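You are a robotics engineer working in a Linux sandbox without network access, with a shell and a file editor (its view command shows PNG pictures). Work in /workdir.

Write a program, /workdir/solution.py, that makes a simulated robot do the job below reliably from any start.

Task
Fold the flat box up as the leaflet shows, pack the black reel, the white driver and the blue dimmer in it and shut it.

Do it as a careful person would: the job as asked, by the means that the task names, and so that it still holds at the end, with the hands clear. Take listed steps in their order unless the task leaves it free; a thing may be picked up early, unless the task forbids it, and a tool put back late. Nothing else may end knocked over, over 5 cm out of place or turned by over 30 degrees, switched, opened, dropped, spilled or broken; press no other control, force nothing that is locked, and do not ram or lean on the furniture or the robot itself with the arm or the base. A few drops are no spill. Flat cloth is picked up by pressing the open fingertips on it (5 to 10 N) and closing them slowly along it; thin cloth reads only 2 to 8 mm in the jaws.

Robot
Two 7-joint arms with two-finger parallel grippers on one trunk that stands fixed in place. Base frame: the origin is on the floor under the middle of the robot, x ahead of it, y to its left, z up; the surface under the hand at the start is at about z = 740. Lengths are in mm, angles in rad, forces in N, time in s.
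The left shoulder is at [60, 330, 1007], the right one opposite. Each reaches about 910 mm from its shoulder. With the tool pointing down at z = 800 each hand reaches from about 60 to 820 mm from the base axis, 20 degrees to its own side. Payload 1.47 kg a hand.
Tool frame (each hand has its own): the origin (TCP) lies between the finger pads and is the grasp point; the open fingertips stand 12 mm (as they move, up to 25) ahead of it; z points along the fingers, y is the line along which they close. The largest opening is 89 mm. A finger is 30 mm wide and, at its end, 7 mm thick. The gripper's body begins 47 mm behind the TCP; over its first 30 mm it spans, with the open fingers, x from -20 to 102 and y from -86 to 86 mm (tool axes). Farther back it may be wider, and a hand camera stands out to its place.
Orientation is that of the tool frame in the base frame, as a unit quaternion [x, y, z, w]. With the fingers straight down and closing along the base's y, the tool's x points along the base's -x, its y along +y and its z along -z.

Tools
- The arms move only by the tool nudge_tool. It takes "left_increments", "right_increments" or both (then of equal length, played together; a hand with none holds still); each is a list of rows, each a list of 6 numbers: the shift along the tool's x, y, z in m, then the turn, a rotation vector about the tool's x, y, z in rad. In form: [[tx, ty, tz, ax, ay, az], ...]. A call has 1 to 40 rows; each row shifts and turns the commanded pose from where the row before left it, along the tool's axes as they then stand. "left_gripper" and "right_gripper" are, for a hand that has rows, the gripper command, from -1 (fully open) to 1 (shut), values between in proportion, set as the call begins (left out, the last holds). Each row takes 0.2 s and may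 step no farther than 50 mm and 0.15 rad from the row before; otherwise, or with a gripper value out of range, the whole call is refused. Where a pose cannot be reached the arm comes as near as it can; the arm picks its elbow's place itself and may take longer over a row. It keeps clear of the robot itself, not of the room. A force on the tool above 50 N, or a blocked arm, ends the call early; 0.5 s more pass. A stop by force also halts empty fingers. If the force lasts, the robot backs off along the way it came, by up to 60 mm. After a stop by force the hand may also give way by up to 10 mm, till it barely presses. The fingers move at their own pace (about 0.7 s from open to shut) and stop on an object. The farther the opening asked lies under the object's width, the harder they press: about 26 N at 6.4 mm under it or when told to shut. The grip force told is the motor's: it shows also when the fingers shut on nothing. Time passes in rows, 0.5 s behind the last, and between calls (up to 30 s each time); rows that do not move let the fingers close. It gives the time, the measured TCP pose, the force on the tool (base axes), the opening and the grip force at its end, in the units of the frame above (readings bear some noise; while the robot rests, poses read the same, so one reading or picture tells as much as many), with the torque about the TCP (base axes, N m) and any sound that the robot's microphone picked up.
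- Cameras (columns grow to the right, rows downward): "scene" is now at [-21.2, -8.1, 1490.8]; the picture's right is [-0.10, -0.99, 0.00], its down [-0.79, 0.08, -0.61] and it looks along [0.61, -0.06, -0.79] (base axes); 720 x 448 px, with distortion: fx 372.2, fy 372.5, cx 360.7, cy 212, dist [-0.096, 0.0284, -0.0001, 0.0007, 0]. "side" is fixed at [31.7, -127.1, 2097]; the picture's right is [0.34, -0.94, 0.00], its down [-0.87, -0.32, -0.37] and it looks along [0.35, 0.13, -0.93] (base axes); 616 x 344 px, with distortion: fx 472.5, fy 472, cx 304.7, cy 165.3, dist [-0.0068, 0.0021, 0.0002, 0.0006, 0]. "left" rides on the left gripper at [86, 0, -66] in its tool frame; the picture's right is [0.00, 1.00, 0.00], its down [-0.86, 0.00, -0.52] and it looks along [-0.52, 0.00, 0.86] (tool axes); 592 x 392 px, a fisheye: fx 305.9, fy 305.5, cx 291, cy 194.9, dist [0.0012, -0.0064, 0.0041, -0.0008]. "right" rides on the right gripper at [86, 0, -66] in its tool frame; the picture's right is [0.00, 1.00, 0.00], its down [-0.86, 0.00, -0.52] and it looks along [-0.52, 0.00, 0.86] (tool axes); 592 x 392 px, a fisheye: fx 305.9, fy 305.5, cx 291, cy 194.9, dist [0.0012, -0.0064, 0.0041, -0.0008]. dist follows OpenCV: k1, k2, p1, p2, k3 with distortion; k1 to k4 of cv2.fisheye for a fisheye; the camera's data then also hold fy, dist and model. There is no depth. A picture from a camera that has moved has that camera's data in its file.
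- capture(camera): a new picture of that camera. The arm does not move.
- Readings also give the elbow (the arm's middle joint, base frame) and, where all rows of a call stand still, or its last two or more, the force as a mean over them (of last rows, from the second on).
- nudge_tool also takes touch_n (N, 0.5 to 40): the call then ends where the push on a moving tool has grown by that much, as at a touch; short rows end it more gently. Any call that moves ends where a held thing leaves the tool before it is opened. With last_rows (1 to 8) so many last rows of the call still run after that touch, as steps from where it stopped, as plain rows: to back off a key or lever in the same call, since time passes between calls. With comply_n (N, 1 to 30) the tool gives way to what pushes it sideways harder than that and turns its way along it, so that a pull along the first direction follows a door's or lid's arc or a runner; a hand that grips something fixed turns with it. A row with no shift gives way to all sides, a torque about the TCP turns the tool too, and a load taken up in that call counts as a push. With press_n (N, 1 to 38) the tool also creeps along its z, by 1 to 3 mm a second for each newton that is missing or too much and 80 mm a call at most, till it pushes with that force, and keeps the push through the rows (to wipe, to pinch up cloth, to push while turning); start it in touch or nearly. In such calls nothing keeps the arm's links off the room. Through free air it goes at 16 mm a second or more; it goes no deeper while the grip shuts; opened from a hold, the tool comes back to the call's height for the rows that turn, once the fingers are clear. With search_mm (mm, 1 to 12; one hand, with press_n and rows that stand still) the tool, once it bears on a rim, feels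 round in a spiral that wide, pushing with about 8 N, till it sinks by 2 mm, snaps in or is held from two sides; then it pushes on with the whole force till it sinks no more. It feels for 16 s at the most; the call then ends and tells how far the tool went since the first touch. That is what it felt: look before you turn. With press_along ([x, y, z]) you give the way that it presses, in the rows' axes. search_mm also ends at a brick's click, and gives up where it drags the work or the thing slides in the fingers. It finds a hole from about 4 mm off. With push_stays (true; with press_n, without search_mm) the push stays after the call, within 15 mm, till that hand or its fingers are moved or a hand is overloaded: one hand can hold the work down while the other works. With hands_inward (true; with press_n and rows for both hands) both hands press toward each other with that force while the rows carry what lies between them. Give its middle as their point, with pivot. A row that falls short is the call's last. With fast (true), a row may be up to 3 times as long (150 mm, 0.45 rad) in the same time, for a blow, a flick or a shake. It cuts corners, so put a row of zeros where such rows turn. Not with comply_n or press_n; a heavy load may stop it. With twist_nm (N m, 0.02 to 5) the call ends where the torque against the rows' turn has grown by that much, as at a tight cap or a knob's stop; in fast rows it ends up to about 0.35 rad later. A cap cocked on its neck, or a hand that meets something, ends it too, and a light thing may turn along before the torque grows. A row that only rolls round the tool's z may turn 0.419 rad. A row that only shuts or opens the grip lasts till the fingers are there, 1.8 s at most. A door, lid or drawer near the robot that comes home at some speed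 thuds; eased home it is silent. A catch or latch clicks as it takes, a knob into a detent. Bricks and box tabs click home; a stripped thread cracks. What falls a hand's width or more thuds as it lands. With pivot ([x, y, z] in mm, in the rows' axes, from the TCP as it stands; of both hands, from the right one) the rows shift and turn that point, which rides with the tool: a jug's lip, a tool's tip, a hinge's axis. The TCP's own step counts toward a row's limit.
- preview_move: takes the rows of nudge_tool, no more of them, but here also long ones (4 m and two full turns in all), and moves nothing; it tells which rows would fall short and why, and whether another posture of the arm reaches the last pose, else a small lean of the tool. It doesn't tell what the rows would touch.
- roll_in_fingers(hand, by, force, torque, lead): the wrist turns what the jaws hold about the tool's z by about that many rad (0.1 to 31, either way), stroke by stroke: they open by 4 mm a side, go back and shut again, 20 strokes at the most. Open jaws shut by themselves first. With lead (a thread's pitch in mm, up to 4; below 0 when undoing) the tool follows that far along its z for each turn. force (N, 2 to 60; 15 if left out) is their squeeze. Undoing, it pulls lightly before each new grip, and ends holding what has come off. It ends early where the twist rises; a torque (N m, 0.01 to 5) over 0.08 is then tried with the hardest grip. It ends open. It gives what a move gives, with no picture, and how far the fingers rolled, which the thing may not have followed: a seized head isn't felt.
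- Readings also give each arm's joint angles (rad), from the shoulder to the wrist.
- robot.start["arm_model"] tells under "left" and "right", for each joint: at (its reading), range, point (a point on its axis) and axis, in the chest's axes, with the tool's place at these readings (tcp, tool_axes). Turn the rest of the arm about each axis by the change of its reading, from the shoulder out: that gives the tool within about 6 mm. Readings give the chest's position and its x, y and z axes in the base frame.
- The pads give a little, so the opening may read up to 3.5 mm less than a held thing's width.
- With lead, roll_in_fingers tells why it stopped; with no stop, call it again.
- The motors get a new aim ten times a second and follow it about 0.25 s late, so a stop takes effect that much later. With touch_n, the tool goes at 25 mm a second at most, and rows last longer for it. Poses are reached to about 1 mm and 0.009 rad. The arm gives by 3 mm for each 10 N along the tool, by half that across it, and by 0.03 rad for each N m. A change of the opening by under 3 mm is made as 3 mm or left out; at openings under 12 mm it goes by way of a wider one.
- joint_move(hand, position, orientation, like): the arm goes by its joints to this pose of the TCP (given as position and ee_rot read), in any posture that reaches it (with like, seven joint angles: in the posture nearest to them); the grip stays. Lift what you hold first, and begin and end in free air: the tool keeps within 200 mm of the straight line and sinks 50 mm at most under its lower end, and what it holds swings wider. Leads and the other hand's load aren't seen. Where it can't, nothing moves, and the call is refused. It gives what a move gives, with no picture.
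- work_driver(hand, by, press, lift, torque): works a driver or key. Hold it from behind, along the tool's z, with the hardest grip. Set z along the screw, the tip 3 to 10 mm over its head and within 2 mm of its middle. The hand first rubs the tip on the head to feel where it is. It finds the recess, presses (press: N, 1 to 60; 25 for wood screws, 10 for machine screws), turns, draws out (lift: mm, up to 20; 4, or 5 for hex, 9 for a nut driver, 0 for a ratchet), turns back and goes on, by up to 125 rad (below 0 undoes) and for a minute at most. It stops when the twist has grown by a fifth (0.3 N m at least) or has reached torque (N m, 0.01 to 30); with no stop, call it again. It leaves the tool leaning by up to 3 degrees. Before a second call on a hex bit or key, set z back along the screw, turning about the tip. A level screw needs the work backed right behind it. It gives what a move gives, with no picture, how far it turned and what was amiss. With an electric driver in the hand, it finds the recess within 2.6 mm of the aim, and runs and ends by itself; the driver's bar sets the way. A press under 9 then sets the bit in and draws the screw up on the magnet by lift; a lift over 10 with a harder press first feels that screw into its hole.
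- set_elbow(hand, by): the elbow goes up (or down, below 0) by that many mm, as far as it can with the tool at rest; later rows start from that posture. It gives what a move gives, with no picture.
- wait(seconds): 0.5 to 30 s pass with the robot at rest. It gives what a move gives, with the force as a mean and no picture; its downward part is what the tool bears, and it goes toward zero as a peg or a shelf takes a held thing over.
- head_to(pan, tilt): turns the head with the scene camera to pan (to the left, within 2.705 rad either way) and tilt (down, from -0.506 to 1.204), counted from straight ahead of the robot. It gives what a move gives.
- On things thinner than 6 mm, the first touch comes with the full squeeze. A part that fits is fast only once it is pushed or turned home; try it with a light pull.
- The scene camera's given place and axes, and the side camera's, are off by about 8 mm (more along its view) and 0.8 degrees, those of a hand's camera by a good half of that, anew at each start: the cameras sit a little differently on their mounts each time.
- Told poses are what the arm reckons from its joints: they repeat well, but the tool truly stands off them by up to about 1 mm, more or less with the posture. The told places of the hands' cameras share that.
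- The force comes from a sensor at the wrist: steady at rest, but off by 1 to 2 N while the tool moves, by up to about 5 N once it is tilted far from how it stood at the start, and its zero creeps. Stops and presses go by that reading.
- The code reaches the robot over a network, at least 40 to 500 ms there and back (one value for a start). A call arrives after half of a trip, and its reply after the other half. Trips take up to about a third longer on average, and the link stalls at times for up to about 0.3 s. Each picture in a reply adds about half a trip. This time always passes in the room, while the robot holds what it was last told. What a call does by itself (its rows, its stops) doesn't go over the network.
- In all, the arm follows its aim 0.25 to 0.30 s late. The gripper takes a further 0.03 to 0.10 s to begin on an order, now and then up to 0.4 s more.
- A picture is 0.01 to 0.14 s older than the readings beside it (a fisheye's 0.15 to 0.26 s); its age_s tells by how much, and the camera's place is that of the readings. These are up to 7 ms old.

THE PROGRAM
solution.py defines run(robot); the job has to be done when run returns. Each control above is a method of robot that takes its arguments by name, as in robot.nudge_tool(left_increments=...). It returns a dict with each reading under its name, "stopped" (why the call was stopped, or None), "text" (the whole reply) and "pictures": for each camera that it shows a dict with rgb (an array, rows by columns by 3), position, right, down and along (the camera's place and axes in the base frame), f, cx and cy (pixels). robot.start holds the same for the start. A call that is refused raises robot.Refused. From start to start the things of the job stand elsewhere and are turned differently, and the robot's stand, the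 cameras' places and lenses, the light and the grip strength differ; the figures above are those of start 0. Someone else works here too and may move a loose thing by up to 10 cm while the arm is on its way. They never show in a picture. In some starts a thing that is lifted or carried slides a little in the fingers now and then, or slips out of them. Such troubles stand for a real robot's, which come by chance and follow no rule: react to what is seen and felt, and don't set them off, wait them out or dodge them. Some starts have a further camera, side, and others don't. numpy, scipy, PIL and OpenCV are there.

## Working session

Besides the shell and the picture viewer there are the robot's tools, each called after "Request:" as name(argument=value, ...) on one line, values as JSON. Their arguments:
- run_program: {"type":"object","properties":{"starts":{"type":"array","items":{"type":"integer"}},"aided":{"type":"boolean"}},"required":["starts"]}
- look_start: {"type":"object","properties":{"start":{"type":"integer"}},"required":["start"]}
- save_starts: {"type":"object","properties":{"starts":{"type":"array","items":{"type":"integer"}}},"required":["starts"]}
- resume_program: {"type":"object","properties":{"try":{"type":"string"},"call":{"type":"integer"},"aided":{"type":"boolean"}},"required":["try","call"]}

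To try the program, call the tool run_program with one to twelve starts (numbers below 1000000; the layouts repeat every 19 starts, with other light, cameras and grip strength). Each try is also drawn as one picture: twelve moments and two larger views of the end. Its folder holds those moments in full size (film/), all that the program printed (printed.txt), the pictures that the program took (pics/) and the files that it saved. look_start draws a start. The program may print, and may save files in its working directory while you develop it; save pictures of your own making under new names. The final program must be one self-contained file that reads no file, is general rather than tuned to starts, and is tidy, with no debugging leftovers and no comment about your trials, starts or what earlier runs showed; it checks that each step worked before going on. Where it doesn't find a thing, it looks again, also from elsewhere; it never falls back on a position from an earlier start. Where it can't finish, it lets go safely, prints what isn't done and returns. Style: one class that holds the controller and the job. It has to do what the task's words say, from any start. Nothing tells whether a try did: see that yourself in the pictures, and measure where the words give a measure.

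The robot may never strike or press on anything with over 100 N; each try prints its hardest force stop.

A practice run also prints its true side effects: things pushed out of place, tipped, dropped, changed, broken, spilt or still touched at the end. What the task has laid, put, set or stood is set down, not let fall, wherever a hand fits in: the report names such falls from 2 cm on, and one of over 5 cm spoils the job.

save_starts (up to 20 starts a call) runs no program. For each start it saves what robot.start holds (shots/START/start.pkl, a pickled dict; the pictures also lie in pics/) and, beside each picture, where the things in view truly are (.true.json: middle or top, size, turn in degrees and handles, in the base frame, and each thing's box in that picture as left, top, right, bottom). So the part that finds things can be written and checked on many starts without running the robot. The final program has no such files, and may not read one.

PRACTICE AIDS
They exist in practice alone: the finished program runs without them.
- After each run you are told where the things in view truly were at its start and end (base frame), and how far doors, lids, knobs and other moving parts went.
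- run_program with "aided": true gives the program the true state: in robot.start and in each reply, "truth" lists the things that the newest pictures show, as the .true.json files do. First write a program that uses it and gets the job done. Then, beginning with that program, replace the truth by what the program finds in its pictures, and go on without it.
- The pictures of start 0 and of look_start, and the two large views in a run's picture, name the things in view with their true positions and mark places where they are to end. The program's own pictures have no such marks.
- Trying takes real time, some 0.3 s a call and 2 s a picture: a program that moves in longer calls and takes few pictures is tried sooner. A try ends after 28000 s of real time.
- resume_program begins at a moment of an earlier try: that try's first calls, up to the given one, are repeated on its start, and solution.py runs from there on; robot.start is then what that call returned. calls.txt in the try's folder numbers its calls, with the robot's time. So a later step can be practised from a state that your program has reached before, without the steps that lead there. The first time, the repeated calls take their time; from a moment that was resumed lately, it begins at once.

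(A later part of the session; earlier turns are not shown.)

```bash
cd /workdir && wc -l dev/src/* && cat dev/src/0_head.py dev/src/1_init.py
```

```text
  143 dev/src/0_head.py
  187 dev/src/1_init.py
  156 dev/src/2_see.py
  253 dev/src/3_room.py
  528 dev/src/4_job.py
 1267 total
"""Fold the flat mailer box, pack the reel, the driver and the dimmer in it and shut it.

Lengths are in mm, angles in degrees, forces in N.  The box frame has its origin on the
table under the middle of the box's floor; y points to the lid, x away from the robot.
"""
import contextlib
import itertools
import re
from functools import partial
from types import SimpleNamespace

import cv2
import numpy as np
from scipy.optimize import least_squares
from scipy.spatial.transform import Rotation

HANDS = ("left", "right")
SIDE = {"left": 1, "right": -1}
OTHER = {"left": "right", "right": "left"}
UPRIGHT = Rotation.identity()
DOWN = Rotation.from_quat([0, 1, 0, 0])
WIDEST = 88.9
UPPER_ARM, FOREARM, WRIST_OFFSET, HAND_LENGTH = 297.7, 351.2, 76.0, 247.0
PARKED_JOINTS = [-0.5, -0.4, 0.0, 2.2, 0.0, 1.2, -2.0]

TABLE = 740.0
CELL = 4.0
HOVER = 110
CARD = 3.0
WALL_HEIGHT = 52.5

# Length, width and height of each thing, and its place in the box.
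ITEMS = {
    "black reel": SimpleNamespace(size=(56, 56, 16), place=(-33, 28)),
    "white driver": SimpleNamespace(size=(80, 34, 18), place=(0, -35)),
    "blue dimmer": SimpleNamespace(size=(52, 34, 19), place=(34, 30)),
}

# Panels of the blank: parent, direction away from the parent, place of the crease, outline.
# Of a panel on the middle line, and of a pair of panels, only the far half is listed.
ENDS = {"near": -1, "far": 1}
MIDDLE_PANELS = {
    "floor": (None, None, 0, [(81.5, -86.5), (81.5, 86.5)]),
    "front wall": ("floor", (0, -1), 86.5, [(81.5, -86.5), (81.5, -135.7)]),
    "wall top": ("front wall", (0, -1), 135.7, [(78.4, -135.7), (78.4, -142.4)]),
    "inner wall": ("wall top", (0, -1), 142.4,
                   [(78.4, -142.4), (75.6, -188.6), (61, -188.6), (60, -191.6), (28, -191.6), (27, -188.6)]),
    "back wall": ("floor", (0, 1), 86.5, [(81.5, 86.5), (81.5, 135.8)]),
    "lid": ("back wall", (0, 1), 135.8, [(77, 135.8), (77, 299)]),
    "flap": ("lid", (0, 1), 299, [(71.8, 299), (60.4, 339)]),
}
PAIRED_PANELS = {
    "side": ("floor", (1, 0), 81.5, [(81.5, -83.2), (130, -83.2), (130, 83.2), (81.5, 83.2)]),
    "front ear": ("side", (0, -1), 83.2, [(83.2, -83.2), (128, -83.2), (128, -123), (117.7, -142.6), (83.2, -142.6)]),
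    "back ear": ("side", (0, 1), 83.2, [(84.7, 83.2), (128, 83.2), (128, 120.5), (118, 139.8), (84.7, 139.8)]),
    "wing": ("lid", (1, 0), 77,
             [(77, 141.5), (87, 146), (97, 154), (106, 166), (117.4, 188), (117.4, 276), (77, 292)]),
}
PANELS = {
    **{name: (parent, way, crease, half + [(-x, y) for x, y in half[::-1]])
       for name, (parent, way, crease, half) in MIDDLE_PANELS.items()},
    **{f"{end} {name}": (f"{end} side" if parent == "side" else parent, (sign * way[0], way[1]), crease,
                         [(sign * x, y) for x, y in outline])
       for end, sign in ENDS.items() for name, (parent, way, crease, outline) in PAIRED_PANELS.items()},
}


def rx(angle):
    return Rotation.from_rotvec([np.radians(angle), 0, 0])


def ry(angle):
    return Rotation.from_rotvec([0, np.radians(angle), 0])


def rz(angle):
    return Rotation.from_rotvec([0, 0, np.radians(angle)])


def sin(angle):
    return np.sin(np.radians(angle))


def cos(angle):
    return np.cos(np.radians(angle))


def wrap(angle):
    return (angle + 180) % 360 - 180


def norm(vectors):
    return np.linalg.norm(vectors, axis=-1)


def unit(vectors):
    return vectors / norm(vectors)[..., None]


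def tip(opening=0, x=0, y=0, above=0):
    """A point at the fingertips, counted from the TCP of a hand that points down."""
    return np.array([x, y, above + 30 - np.sqrt(55 ** 2 - (opening / 2 - 9) ** 2)])


def lean(hand, angle):
    """The tilt that leans a hand toward its own side."""
    return rx(-SIDE[hand] * angle)


def placed(points, pose):
    """Box-frame points in the base frame, for one box pose (x, y, yaw) or an array of them."""
    points, pose = np.asarray(points, float), np.asarray(pose, float)
    x, y, yaw = (pose[..., i, None] if pose.ndim > 1 else pose[i] for i in range(3))
    px, py, pz = np.moveaxis(points, -1, 0)
    return np.stack(np.broadcast_arrays(x + cos(yaw) * px - sin(yaw) * py,
                                        y + sin(yaw) * px + cos(yaw) * py, TABLE + pz), -1)


def along_outline(corners, step):
    """Evenly spaced points on an outline and its directions there."""
    corners = np.array(corners, float)
    points, directions = [], []
    for a, b in zip(corners, np.roll(corners, -1, 0)):
        count = max(1, round(norm(b - a) / step))
        points += [a + (b - a) * (i + 0.5) / count for i in range(count)]
        directions += [(b - a) / norm(b - a)] * count
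    return np.array(points), np.array(directions)


def sample(image, pixels, outside=np.nan):
    """Image values at an array of (column, row) places."""
    flat = np.asarray(pixels, np.float32).reshape(-1, pixels.shape[-2], 2)
    values = np.concatenate([cv2.remap(image, flat[i:i + 30000], None, cv2.INTER_LINEAR, borderValue=[outside] * 4)
                             for i in range(0, len(flat), 30000)])
    return values.reshape(pixels.shape[:-1] + image.shape[2:])


def distance_from(mask):
    """Distance of every map cell from a region, negative inside it."""
    outside, inside = (cv2.distanceTransform(np.uint8(part), cv2.DIST_L2, 5) for part in (mask == 0, mask != 0))
    return np.clip(outside - inside, -250, 250) * np.float32(CELL)


class BoxJob:
    """Controller and job.  A step that goes wrong raises RuntimeError and is tried again."""

    def __init__(self, robot):
        self.robot = robot
        self.state = robot.start
        chest, axes = np.array(self.state["chest position"]), np.array(self.state["chest axes"])
        arms = self.state["arm_model"]
        self.shoulder = {hand: chest + arms[hand]["point"][0] @ axes for hand in HANDS}
        self.roll_sign = {hand: np.sign(np.dot(arms[hand]["axis"][6], arms[hand]["tool_axes"][2])) for hand in HANDS}
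        self.aim = {hand: self.tool(hand) for hand in HANDS}
        self.tare = {hand: np.zeros(3) for hand in HANDS}
        self.carrying = False
        self.clicks = 0

        self.mount = {camera: np.zeros(6) for camera in ("scene", *HANDS)}
        self.grey = {camera: np.full(3, 95, np.float32) for camera in self.mount}
        self.cells = np.stack(np.meshgrid(np.arange(100, 1000, CELL), np.arange(-700, 850, CELL), [TABLE],
                                          indexing="ij"), -1)[:, :, 0]
        self.bare_table = self.cells[60:150:3, 60:300:3].reshape(-1, 3)
        self.room = None
        self.overview = None
        self.items = {}

        self.pose = None
        self.fold = dict.fromkeys(PANELS, 0.0)
        self.overfold = {f"{end} {kind}": angle for end in ENDS for kind, angle in (("side", 156), ("wing", 163))}
        self.edges = {name: along_outline(panel[3], 4) for name, panel in PANELS.items()}
        self.owner = np.array([name for name in PANELS for _ in self.edges[name][0]])

    # ------------------------------------------------------------------ moving

    def call(self, control, **arguments):
        reply = getattr(self.robot, control)(**arguments)
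        if "left_position" in reply:
            self.state = reply
        self.clicks += sum(line.count("click") for line in reply["text"].splitlines() if line.startswith("heard"))
        return reply

    def tool(self, hand):
        return np.array(self.state[hand + "_position"]), Rotation.from_quat(self.state[hand + "_ee_rot"])

    def force(self, hand):
        return self.state[hand + "_contact_force"] - self.tare[hand]

    def frame(self, spin, origin=(0, 0), turn=0, box=None):
        """Working axes on the box, or on whatever has the pose box, for a hand spun by spin.

        at() gives the tool pose that puts a fingertip point on a point of these axes; where() and
        push() tell in these axes where a hand's fingertip point is and what force the hand exerts.
        """
        box = self.pose if box is None else box
        zero, axes = placed((*origin, 0), box), rz(box[2] + turn)
        straight = rz(spin - turn) * DOWN

        def at(point, finger=tip(), tilt=UPRIGHT):
            return zero + axes.apply(point - tilt.apply(finger)), axes * tilt * straight

        def where(hand, finger=tip()):
            position, rotation = self.tool(hand)
            return axes.inv().apply(position + (rotation * straight.inv()).apply(finger) - zero)

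        return SimpleNamespace(at=at, where=where, push=lambda hand: -axes.inv().apply(self.force(hand)))

    def move(self, paths, opening=None, step=40, turn=7.5, rest=2, **options):
        """Moves the hands in step through their lists of poses; step and turn are per row.

        Tells whether the move ended at a touch that was asked for.
        """
        self.overview = None
        rows, ends = {hand: [] for hand in paths}, []
        for hand in paths:
            if norm(self.force(hand)) < 1.2:
                self.aim[hand] = self.tool(hand)
        for goals in zip(*paths.values()):
            legs = {hand: (goal[0] - self.aim[hand][0], (self.aim[hand][1].inv() * goal[1]).as_rotvec())
                    for hand, goal in zip(paths, goals)}
            count = 1 + int(max(max(norm(shift) / step, np.degrees(norm(swing)) / turn)
                                for shift, swing in legs.values()))
            for (hand, (shift, swing)), goal in zip(legs.items(), goals):
                axes = self.aim[hand][1] * Rotation.from_rotvec(np.outer(np.arange(count) / count, swing))
                rows[hand] += (np.c_[axes.inv().apply(shift) / 1000, np.tile(swing, (count, 1))] / count).tolist()
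                self.aim[hand] = goal
            ends.append(count + (ends[-1] if ends else 0))

        for first in range(0, ends[-1] + rest, 40):
            for hand in paths:
                options[hand + "_increments"] = (rows[hand] + [[0.0] * 6] * rest)[first:first + 40]
                if opening is not None:
                    options[hand + "_gripper"] = float(np.clip(1 - 2 * opening / WIDEST, -1, 1))
            reply = self.call("nudge_tool", **options)
            if reply["stopped"] or "out of reach" in reply["text"]:
                break
        else:
            return False

        before = dict(self.aim)
        self.aim.update({hand: self.tool(hand) for hand in (HANDS if reply["stopped"] else paths)})
        if "held thing left" in reply["text"] and not self.carrying:
            # Card that slides off both pads stops the call and takes the other hand's push away.
            for hand in set(HANDS) - set(paths):
                self.move({hand: [before[hand]]})
            row = re.search(r"stopped in row (\d+)", reply["text"])
            leg = min(np.searchsorted(ends, first + (int(row.group(1)) if row else 40)), len(ends) - 1)
            return self.move({hand: path[leg:] for hand, path in paths.items()}, opening, step, turn, rest)
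        if "touch_n" in options and reply["stopped"] and "held thing left" not in reply["text"]:
            return True
        raise RuntimeError(reply["stopped"] or "a pose is out of reach")

    def shift(self, hand, by, **options):
        position, rotation = self.aim[hand]
        return self.move({hand: [(position + by, rotation)]}, **options)

    def grip(self, hand, opening):
        self.shift(hand, 0, opening=opening, rest=5)
        return self.state[hand + "_grip_width"]

    def insist(self, goals, limit=20):
        """Brings hands to their goals against the card's spring, pushing no harder than limit."""
        self.move({hand: [goal] for hand, goal in goals.items()}, step=4)
        for _ in range(3):
            short = {hand: goal[0] - self.tool(hand)[0] for hand, goal in goals.items()}
            if max(map(norm, short.values())) < 1 or max(norm(self.force(hand)) for hand in goals) > limit:
                return
            self.move({hand: [(self.aim[hand][0] + short[hand], goal[1])] for hand, goal in goals.items()}, step=4)

    def travel(self, goals, opening=None, step=40):
        """Goes through free air, rolling each wrist the way round that its last joint allows."""
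        paths = {}
        for hand, (position, rotation) in goals.items():
            start, axes = self.aim[hand] = self.tool(hand)
            change = axes.inv() * rotation
            roll = 2 * np.degrees(np.arctan2(*change.as_quat()[2:]))
            swing = (change * rz(-roll)).as_rotvec()
            needed = (self.posture(hand, position, *rotation.as_matrix().T[::2])[2]
                      - self.roll_sign[hand] * np.degrees(self.state[hand + "_joint angles"][6]))
            roll = needed + wrap(roll - needed)
            paths[hand] = [(start + (position - start) * t, axes * Rotation.from_rotvec(swing * t) * rz(roll * t))
                           for t in (0.25, 0.5, 0.75, 1)]
        self.move(paths, opening, step)
        for hand in goals:
            self.tare[hand] = np.array(self.state[hand + "_contact_force"])

    def rise(self, hand):
        """Lets go of the card and lifts a hand clear of the box."""
        if self.tool(hand)[0][2] > TABLE + HOVER:
            return
        if self.state[hand + "_grip_force"] > 5 and self.state[hand + "_grip_width"] > 2:
            self.grip(hand, self.state[hand + "_grip_width"] + 20)
        if norm(self.force(hand)) > 3:
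            self.move({hand: [(self.tool(hand)[0] + (0, 0, 1), self.aim[hand][1])]}, step=4, rest=0)
        self.shift(hand, (0, 0, TABLE + HOVER + 30 - self.aim[hand][0][2]), step=25, rest=0)

    def park(self, hands=HANDS):
        """Takes the hands out of the head camera's view, into a known posture."""
        goals = {hand: (np.array([320, 490 * SIDE[hand], TABLE + 280]), rz(90 * SIDE[hand]) * DOWN) for hand in hands}
        goals = {hand: goal for hand, goal in goals.items() if norm(self.tool(hand)[0] - goal[0]) > 10}
        for hand in goals:
            self.rise(hand)
        if goals:
            with contextlib.suppress(RuntimeError):
                self.travel(goals)
        for hand, (position, rotation) in goals.items():
            drift = np.abs(np.subtract(self.state[hand + "_joint angles"], PARKED_JOINTS)).max()
            if drift > 0.5 or norm(self.tool(hand)[0] - position) > 10:
                self.call("joint_move", hand=hand, position=position.tolist(),
                          orientation=rotation.as_quat().tolist(), like=PARKED_JOINTS)
                self.aim[hand] = self.tool(hand)

    def press(self, holds):
        """Lowers shut fingers on the card until they press straight down with their force."""
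        def above(hold, height):
            corner = np.abs(hold.tilt.as_matrix()[2, :2]) @ (15, 4.5)
            return self.frame(180).at(np.add(hold.point, (0, 0, corner + height)), tilt=hold.tilt)

        if self.move({hold.hand: [above(hold, 5)] for hold in holds}, rest=1, touch_n=8):
            raise RuntimeError("something is under the holding finger")
        self.move({hold.hand: [above(hold, -3)] for hold in holds}, step=3)
        for _ in range(6):
            excess = {hold.hand: self.force(hold.hand) - (0, 0, hold.force) for hold in holds}
            if all(abs(force[2]) < 3 and norm(force[:2]) < 2.5 for force in excess.values()):
                return
            self.move({hand: [(self.aim[hand][0] + np.clip(force, -12, 10) * (0.6, 0.6, 0.4), self.aim[hand][1])]
                       for hand, force in excess.items()}, step=3)
        if any(self.force(hold.hand)[2] < hold.force / 2 for hold in holds):
            raise RuntimeError("the holding finger found no card")
```

```bash
cd /workdir && cat dev/src/2_see.py
```

```text
    # ------------------------------------------------------------------ cameras

    def picture(self, camera):
        return self.develop(camera, self.call("capture", camera=camera)["pictures"][camera])

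    def develop(self, camera, raw):
        """Adds the colours relative to the table's and a map of how card-like they are."""
        view = dict(raw, camera=camera)
        rgb = np.asarray(raw["rgb"], np.float32) + 1
        seen = sample(rgb, self.project(view, self.bare_table))
        seen = seen[np.abs(np.log(seen[:, 0] / seen[:, 2])) < 0.28]
        seen = seen[(seen[:, 1] > 45) & (seen[:, 1] < 175)]
        if len(seen) > 40:
            self.grey[camera] = np.median(seen, 0)
        view["colour"] = rgb / self.grey[camera]
        red, _, blue = np.moveaxis(view["colour"], -1, 0)
        view["card"] = (red - blue) / 0.73
        hue = np.log(cv2.GaussianBlur(red, (0, 0), 0.8) / cv2.GaussianBlur(blue, (0, 0), 0.8))
        view["is card"] = np.float32((hue > 0.32) & (hue < 0.95))
        return view

    def eye(self, view, mount=None):
        """Place and axes (rows) of a picture's camera, corrected for how it sits on its mount."""
        mount = self.mount[view["camera"]] if mount is None else mount
        axes = np.array([view["right"], view["down"], view["along"]])
        return view["position"] + mount[:3] @ axes, cv2.Rodrigues(np.radians(mount[3:]))[0] @ axes

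    def project(self, view, points, mount=None):
        place, axes = self.eye(view, mount)
        x, y, z = np.moveaxis((points - place) @ axes.T, -1, 0)
        k = view["dist"]
        radius = np.hypot(x, y) + 1e-9
        angle = np.arctan2(radius, z)
        if view["model"] == "fisheye":
            t2 = np.minimum(angle, 1.3) ** 2
            scale = angle * (1 + t2 * (k[0] + t2 * (k[1] + t2 * (k[2] + t2 * k[3])))) / radius
            u, v = x * scale, y * scale
        else:
            scale = np.tan(np.minimum(angle, 1.1)) / radius
            a, b = x * scale, y * scale
            r2 = a * a + b * b
            scale = 1 + r2 * (k[0] + r2 * (k[1] + r2 * k[4]))
            u = a * scale + 2 * k[2] * a * b + k[3] * (r2 + 2 * a * a)
            v = b * scale + k[2] * (r2 + 2 * b * b) + 2 * k[3] * a * b
        return np.stack([u * view["f"] + view["cx"], v * view["fy"] + view["cy"]], -1)

    # ------------------------------------------------------------------ seeing the box

    @staticmethod
    def panel_frames(fold):
        """Rotation and shift that take each panel from the flat blank to its folded place."""
        frames = {"floor": (np.eye(3), np.array([0, 0, 1.5]))}
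        for name, (parent, way, crease, _) in PANELS.items():
            if parent:
                turn, shift = frames[parent]
                bend = cv2.Rodrigues(np.radians(fold[name]) * np.array([way[1], -way[0], 0.0]))[0]
                pivot = crease * np.array([*way, 0.0])
                frames[name] = (turn @ bend, shift + turn @ (pivot - bend @ pivot))
        return frames

    def rim(self, fold):
        """Box-frame points on all panel edges, with the edge's direction and the panel's normal."""
        parts = [(self.edges[name][0] @ turn[:, :2].T + shift, self.edges[name][1] @ turn[:, :2].T,
                  np.tile(turn[:, 2], (len(self.edges[name][0]), 1)))
                 for name, (turn, shift) in self.panel_frames(fold).items()]
        return [np.concatenate(part) for part in zip(*parts)]

    def silhouette(self, view, pose, fold):
        points, _, normals = self.rim(fold)
        layers = self.project(view, placed(points + np.linspace(-1.5, 1.5, 4)[:, None, None] * normals, pose))
        mask = np.zeros(view["card"].shape, np.uint8)
        for name in PANELS:
            for layer in layers[:, self.owner == name]:
                cv2.fillPoly(mask, [np.int32(layer * 8)], 1, shift=3)
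        return np.float32(cv2.morphologyEx(mask, cv2.MORPH_CLOSE, np.ones((3, 3))))

    def match_edges(self, view, pose, fold, reach):
        """Finds the card's outline in a picture within reach of where the model puts it."""
        points, directions, normals = self.rim(fold)
        centre, beside, face = (self.project(view, placed(points + step, pose))
                                for step in (0, directions, 1.5 * normals))
        per_mm = norm(beside - centre)
        across = (beside - centre)[:, ::-1] * [1, -1] / per_mm[:, None]
        covered = sample(self.silhouette(view, pose, fold),
                         centre[:, None] + np.array([-6, -4, 4, 6, -9, 9])[:, None] * across[:, None])
        behind, before = covered[:, :2].mean(1), covered[:, 2:4].mean(1)
        across *= np.where(behind > before, 1, -1)[:, None]
        chosen = np.flatnonzero((np.abs(behind - before) > 0.9) & (covered[:, 4:].min(1) < 0.1))
        if not len(chosen):
            return chosen, np.zeros((0, 2)), np.zeros(0)

        # The edge shows at the border of the face turned to the camera, plus part of the dark cut.
        spot = placed(points, pose)
        facing = np.sign(np.sum((self.eye(view)[0] - spot) * (placed(points + normals, pose) - spot), 1))
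        shift = facing * np.sum((face - centre) * across, 1)
        shift = np.where(shift > 0, shift, 0.3 * shift)[chosen]

        span = int(2 * max(2.0, reach * np.median(per_mm[chosen]))) + 8
        steps = np.arange(-span, span + 1) / 2
        across = across[chosen]
        line = centre[chosen, None] + (steps + shift[:, None])[..., None] * across[:, None]
        windows = np.lib.stride_tricks.sliding_window_view(sample(view["card"], line), 17, axis=1)
        inner, outer = windows[..., :3].mean(-1), windows[..., -3:].mean(-1)
        drop = windows[..., 3:8].mean(-1) - windows[..., 9:14].mean(-1)
        drop = np.where((outer < 0.3) & (outer > -0.3) & (inner - outer > 0.3) & np.isfinite(drop), drop, 0)
        rows, best = np.arange(len(chosen)), drop.argmax(1)
        good = (drop[rows, best] > 0.22) & (best > 0) & (best < drop.shape[1] - 1)
        rows, best = rows[good], best[good]
        low, mid, high = (drop[rows, best + i] for i in (-1, 0, 1))
        found = steps[best + 8] + 0.25 * (low - high) / (low - 2 * mid + high - 1e-9)
        return chosen[rows], across[rows], np.sum(centre[chosen[rows]] * across[rows], 1) + found

    def fit(self, views, hinges=(), calibrate=False, reaches=(10, 5, 3, 2)):
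        """Fits the box's pose, the given hinges and, on request, the camera mounts to pictures.

        Returns how many edge points agree with the result.
        """
        cameras = sorted({view["camera"] for view in views}) if calibrate else []
        guess = np.r_[self.pose, [self.fold[name] for name in hinges], np.zeros(6 * len(cameras))]
        doubt = np.r_[[20, 20, 5], [10] * len(hinges), [5, 5, 8, 0.6, 0.6, 0.6] * len(cameras)]
        values = np.concatenate([guess[:3 + len(hinges)]] + [self.mount[camera] for camera in cameras])

        def unpack(values):
            return (values[:3], {**self.fold, **dict(zip(hinges, values[3:]))},
                    {**self.mount, **dict(zip(cameras, values[3 + len(hinges):].reshape(-1, 6)))})

        def misses(values):
            pose, fold, mount = unpack(values)
            points = placed(self.rim(fold)[0], pose)
            return np.concatenate([np.sum(self.project(view, points[index], mount[view["camera"]]) * across, 1) - found
                                   for view, (index, across, found) in zip(views, matches)]
                                  + [(values - guess) / doubt])

        for reach in reaches:
            matches = [self.match_edges(view, self.pose, self.fold, reach) for view in views]
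            values = least_squares(misses, values, loss="cauchy", f_scale=reach / 4, x_scale=doubt, max_nfev=12).x
            self.pose, self.fold, self.mount = unpack(values)
        return int(np.sum(np.abs(misses(values)[:-len(values)]) < 1.0))

    def find_box(self, view):
        """Searches the whole table for the box's outline."""
        pixels = self.project(view, self.cells)
        card = sample(view["is card"], pixels, 0)
        reach = np.arange(-110, 111) * CELL
        patch = np.stack(np.meshgrid(reach + 450, reach + 100, [TABLE], indexing="ij"), -1)[:, :, 0]
        padded = cv2.copyMakeBorder(card, 110, 110, 110, 110, cv2.BORDER_CONSTANT)
        best = 0
        for yaw in range(-180, 180, 3):
            shape = sample(self.silhouette(view, (450, 100, yaw), self.fold), self.project(view, patch), 0)
            pattern = 2 * shape - cv2.dilate(shape, np.ones((9, 9)))
            score = cv2.matchTemplate(padded, pattern, cv2.TM_CCORR) / shape.sum()
            if score.max() > best:
                best = score.max()
                self.pose = np.r_[self.cells[np.unravel_index(score.argmax(), score.shape)][:2], yaw]
        return best > 0.6
```

```bash
cd /workdir && cat dev/src/3_room.py
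```

```text
    def look_down(self, hand, point, height=280):
        """A hand camera's picture from right above a box-frame point."""
        rotation = lean(hand, 25) * rz(90 * SIDE[hand]) * DOWN
        camera = placed((*point, height), self.pose)
        self.travel({hand: (camera - rotation.apply((86, 0, -66)), rotation)}, WIDEST)
        return self.picture(hand)

    def calibrate(self):
        """Learns how the cameras sit on their mounts from several views of the flat blank."""
        views = [self.survey()]
        for hand in HANDS:
            views.append(self.look_down(hand, (0, 50 - 50 * SIDE[hand]), 300))
            x, y = np.clip(self.pose[:2], (400, -60), (500, 130))
            for position, rotation in (((x - 30, y, TABLE + 220), ry(-25) * rz(180) * DOWN),
                                       ((x - 40, y - 30, TABLE + 200), rz(-100 * SIDE[hand]) * DOWN),
                                       ((x - 60, y, TABLE + 190), rz(25 * SIDE[hand]) * DOWN)):
                self.travel({hand: (np.array(position), rotation)})
                views.append(self.picture(hand))
            self.park()
        before = self.pose
        views.append(self.survey())
        if np.abs(self.pose - before).max() > 1.5:
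            raise RuntimeError("the blank moved while it was being measured")
        if self.fit(views, calibrate=True, reaches=(25, 12, 6, 3, 2)) < 150 * len(views):
            raise RuntimeError("the blank's outline is not clear in the pictures")
        self.overview = None

    def track(self, cameras):
        """Measures the box once more just before it is touched."""
        before = self.pose
        agreeing = self.fit([self.picture(camera) for camera in cameras])
        if agreeing < 60 or np.abs(self.pose - before).max() > 5:
            raise RuntimeError("the box is no longer where it was")

    def read_hinges(self, views, ranges):
        """Finds the angles of hinges from the box's outline; hidden ones stay as expected."""
        def agreement(angles):
            fold = {**self.fold, **dict(zip(ranges, angles))}
            area = sum(np.sum(self.silhouette(view, self.pose, fold) * (view["is card"] - 0.5)) for view in views)
            return area - 0.5 * sum(abs(fold[name] - self.fold[name]) for name in ranges)

        self.fold.update(zip(ranges, max(itertools.product(*ranges.values()), key=agreement)))

    # ------------------------------------------------------------------ seeing the table

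    @staticmethod
    def item_pattern(name, yaw, scale, foot):
        """How white and how blue a thing looks from above; foot is how far its base shows beside its top."""
        reach = np.arange(-round(52 / scale), round(52 / scale) + 1) * scale
        grid = np.stack(np.meshgrid(reach, reach, indexing="ij"), -1)
        axes = np.array([[cos(yaw), -sin(yaw)], [sin(yaw), cos(yaw)]])

        def patch(length, width, x=0, shift=0):
            beyond = np.abs((grid - shift) @ axes - (x, 0)) - (length / 2, width / 2)
            return np.clip(0.5 - beyond.max(-1) / scale, 0, 1)

        def disc(radius, x=0):
            return np.clip(0.5 - (norm(grid @ axes - (x, 0)) - radius) / scale, 0, 1)

        if name == "black reel":
            white = disc(20.3) - disc(3.5)
            blue = 0 * white
        elif name == "white driver":
            white = patch(60, 33)
            blue = patch(79, 33) - white
        else:
            white = disc(9.7, -10.5) + 0.4 * patch(17, 8, 12.5)
            blue = np.max([patch(51, 33, shift=foot * t) * (1 - t / 2) for t in (0, 0.5, 1)], 0) - white
        return np.float32(np.dstack([white, blue]))

    def find_item(self, view, name, centre, reach, scale, floor=0):
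        """The pose of a thing that lies within reach of centre, or None."""
        height = ITEMS[name].size[2]
        steps = np.arange(-reach - 52, reach + 52, scale)
        grid = np.stack(np.meshgrid(centre[0] + steps, centre[1] + steps, [TABLE + floor + height],
                                    indexing="ij"), -1)[:, :, 0]
        colour = sample(view["colour"], self.project(view, grid), 1)
        image = np.clip(np.dstack([(colour.min(-1) - 1.1) / 0.45, (colour[..., 2] - colour[..., 0] - 0.1) / 0.4]), 0, 1)
        ray = self.eye(view)[0] - (*centre[:2], TABLE)

        def match(yaw):
            pattern = self.item_pattern(name, yaw, scale, height * ray[:2] / ray[2])
            window = np.float32(cv2.dilate(pattern.sum(-1), np.ones((round(16 / scale) | 1,) * 2)) > 0)
            score = (2 * cv2.matchTemplate(image, pattern, cv2.TM_CCORR)
                     - cv2.matchTemplate(np.sum(image ** 2, -1), window, cv2.TM_CCORR)) / np.sum(pattern ** 2)
            row, column = np.add(np.unravel_index(score.argmax(), score.shape), len(pattern) // 2)
            return score.max(), *grid[row, column, :2], yaw

        best = max(map(match, {"black reel": [0], "white driver": range(0, 180, 12)}.get(name, range(0, 360, 15))))
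        if name != "black reel":
            best = max(map(match, best[3] + np.arange(-8, 8.1, 2 * scale)))
        return np.array(best[1:]) if best[0] > 0.55 else None

    def survey(self):
        """Finds the box, the things and the free room with the head camera."""
        if self.overview is not None:
            return self.overview
        self.park()
        view = self.picture("scene")
        if self.pose is None or self.overlap(view) < 0.9:
            for pan, tilt in ((0.35, 0.98), (-0.2, 0.98), (0.1, 0.8), (0.1, 0.98)):
                if self.find_box(view):
                    break
                self.call("head_to", pan=pan, tilt=tilt)
                view = self.picture("scene")
            else:
                self.pose = None
                raise RuntimeError("the box is not to be seen")
        self.fit([view], reaches=(20, 10, 5, 3, 2))
        self.find_items(view)
        self.map_room(view)
        self.overview = view
        return view

    def overlap(self, view):
        shape = self.silhouette(view, self.pose, self.fold)
        return np.sum(shape * view["is card"]) / max(shape.sum(), 1)

    def find_items(self, view):
        for name in ITEMS:
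            found = self.find_item(view, name, self.items.pop(name), 20, 2) if name in self.items else None
            if found is None:
                found = self.find_item(view, name, (520, -100), 450, 3)
            if found is not None:
                self.items[name] = found

    def map_room(self, view):
        """Maps the distances from the table's rim, from tall things and from what stands beside the table."""
        pixels = self.project(view, self.cells)
        red, green, blue = np.moveaxis(sample(cv2.GaussianBlur(view["colour"], (0, 0), 0.7), pixels, 0.01), -1, 0)
        hue = np.abs(np.log(red / blue))

        def largest(mask):
            count, labels = cv2.connectedComponents(cv2.morphologyEx(np.uint8(mask), cv2.MORPH_OPEN, np.ones((5, 5))))
            areas = np.bincount(labels.ravel(), minlength=count + 1)[1:]
            return (labels == 1 + areas.argmax()) & (areas.max() * CELL ** 2 > 8000)

        box = distance_from(sample(self.silhouette(view, self.pose, self.fold), pixels, 0)) < 10
        grey = (hue < 0.13) & (green > 0.72) & (green < 1.35)
        grey &= largest(grey | box & (self.cells[..., 0] > self.pose[0]))
        if not grey.any():
            raise RuntimeError("the table is not to be seen")
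        front = int(np.percentile(grey.argmax(0)[grey.any(0)], 25))
        strip = grey[front + 5:front + 115]
        table = np.zeros(grey.shape, bool)
        table[front:, int(np.median(strip.argmax(1))):grey.shape[1] - int(np.median(strip[:, ::-1].argmax(1)))] = True

        paper = (red > 1.3) & ~box & table
        for pose in self.items.values():
            paper &= norm(self.cells[..., :2] - pose[:2] - (14, 0)) > 36
        tall = np.uint8(largest(cv2.morphologyEx(np.uint8(paper), cv2.MORPH_CLOSE, np.ones((5, 5)))))
        if tall.any():
            cv2.fillConvexPoly(tall, cv2.convexHull(cv2.findNonZero(tall)), 1)
        beside = ~table & (self.cells[..., 0] > self.cells[front, 0, 0] + 60)
        self.room = np.dstack([-distance_from(table), distance_from(tall), distance_from(beside) + 10])
        self.bare_table = self.cells[grey & table][::11]

    # ------------------------------------------------------------------ planning

    def posture(self, hand, position, x_axis, z_axis):
        """Stretch of the arm, bend of the wrist and roll of the last joint, with the elbow up."""
        def level(vectors):
            return unit(vectors - np.sum(vectors * z_axis, -1, keepdims=True) * z_axis)

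        flange = position - HAND_LENGTH * z_axis - self.shoulder[hand]
        toward = level(-flange)
        for _ in range(2):
            wrist = flange + WRIST_OFFSET * toward
            stretch, outward = norm(wrist)[..., None], unit(wrist)
            part = np.minimum((UPPER_ARM ** 2 - FOREARM ** 2 + stretch ** 2) / (2 * stretch), UPPER_ARM)
            upward = unit((0, 0, 1) - outward[..., 2:] * outward)
            forearm = unit(wrist - part * outward - np.sqrt(np.abs(UPPER_ARM ** 2 - part ** 2)) * upward)
            toward = level(-forearm)
        bend = np.degrees(np.arccos(np.sum(forearm * z_axis, -1)))
        roll = np.arctan2(np.sum(np.cross(x_axis, toward) * z_axis, -1), -np.sum(x_axis * toward, -1))
        return stretch[..., 0], bend, np.degrees(roll)

    def room_at(self, points):
        cell = (np.clip(points, self.cells[0, 0], self.cells[-2, -2]) - self.cells[0, 0]) / CELL
        return sample(self.room, cell[..., 1::-1])

    def clearance(self, points, radii, items):
        """Least gap between balls and the things on the table; the leaflet leans back as it rises."""
        low = points[..., 2] - TABLE - radii
        tall = self.room_at(points - np.clip(low, 0, 150)[..., None] * (0.4, 0, 0))[..., 1]
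        gap = np.minimum(tall - radii, np.maximum(self.room_at(points)[..., 2] - radii, low - 35))
        for name, pose in items.items():
            length, width, height = ITEMS[name].size
            offset, way = points[..., :2] - pose[:2], np.array([cos(pose[2]), sin(pose[2])])
            away = norm(offset - np.clip(offset @ way, (width - length) / 1.6, (length - width) / 1.6)[..., None] * way)
            gap = np.minimum(gap, np.maximum(away - width / 2 - radii, low - height))
        return gap.min(-1)

    @staticmethod
    def hand_shape(opening):
        """The hand as balls in the tool frame: centres and radii."""
        balls = [(86, 0, -66, 20), (0, 0, -140, 45), (0, 0, -200, 50)]
        for sign in (-1, 1):
            balls += [(x, sign * (opening / 2 + 2), -tip(opening)[2] - 7, 7) for x in (-9, 9)]
            balls += [(0, sign * (opening / 2 + 4), -15, 15), (0, sign * (opening / 4 + 46), -62, 18),
                      (0, sign * 25, -105, 38)]
        return np.array(balls)[:, :3], np.array(balls)[:, 3]

    def margin(self, hand, pose, opening, boxes, items):
        """By how many mm a hand pose, given for a box at the origin, is safe for each box pose."""
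        position, rotation = pose[0] - (0, 0, TABLE), pose[1]
        centres, radii = self.hand_shape(opening)
        centres = position + rotation.apply(centres)
        balls = placed(centres, boxes)
        tcp, x_end, z_end = np.moveaxis(placed(position + rotation.apply([(0, 0, 0), (1, 0, 0), (0, 0, 1)]), boxes), 1, 0)
        stretch, bend, roll = self.posture(hand, tcp, x_end - tcp, z_end - tcp)
        margins = [618 - stretch, 2 * (bend - 20), 2 * (160 - np.abs(roll)), tcp[:, 0] - 205,
                   self.clearance(balls, radii, items) - 8]
        margins += [np.min(norm(balls[..., :2] - shoulder[:2]) - radii, 1) - 160 for shoulder in self.shoulder.values()]
        standing = centres[:, 2] - radii < 6
        if standing.any():
            margins.append(self.room_at(balls[:, standing])[..., 0].min(1) - 12)
        return np.min(margins, 0)

    def way_margin(self, way, boxes, items):
        """The least margin of all the poses in one way of doing a step."""
        stances = [(hold.hand, 180, 0, hold.point, hold.tilt) for hold in way.holds]
        stances += [(reach.hand, reach.spin, reach.opening, *stop)
                    for reach in way.reaches + getattr(way, "later", []) for stop in reach.stops]
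        return np.min([self.margin(hand, self.frame(spin, box=(0, 0, 0)).at(point, tip(opening), tilt),
                                   opening, boxes, items)
                       for hand, spin, opening, point, tilt in stances], 0)

    def best_place(self, steps, items):
        """A box pose with room for the first step and for as many of the later ones as may be."""
        offsets = itertools.product(range(-152, 153, 8), range(-180, 181, 12), range(-24, 25, 6))
        boxes = np.array(list(offsets)) + (*self.pose[:2], 0)
        first = np.max([self.way_margin(way, boxes, items) for way in steps[0].ways], 0)
        promising = np.argsort(-first)[:max(1500, np.sum(first > 8))]
        boxes, first = boxes[promising], first[promising]

        outline = self.rim(self.fold)[0][::4]
        allowed = min(12, self.clearance(placed(outline, self.pose), 0, items) - 3)
        for part in (0.2, 0.4, 0.7, 1):
            gap = self.clearance(placed(outline, self.pose + part * (boxes - self.pose)), 0, items)
            first = np.minimum(first, 4 * (gap - allowed))
        first = np.min([first, self.way_margin(self.sliding_way(), boxes, items) + 10,
                        self.room_at(placed([(0, -80, 0), (0, 200, 0)], boxes))[..., 0].min(1) - 50], 0)

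        score = 3 * np.minimum(first, 16) - 0.04 * norm((boxes - self.pose) * (1, 1, 4))
        lasting = first
        for step in steps[1:]:
            lasting = np.minimum(lasting, np.max([self.way_margin(way, boxes, items) for way in step.ways], 0))
            if lasting.max() <= 0:
                break
            score += np.clip(lasting, 0, 10)
        return boxes[score.argmax()], first[score.argmax()]
```

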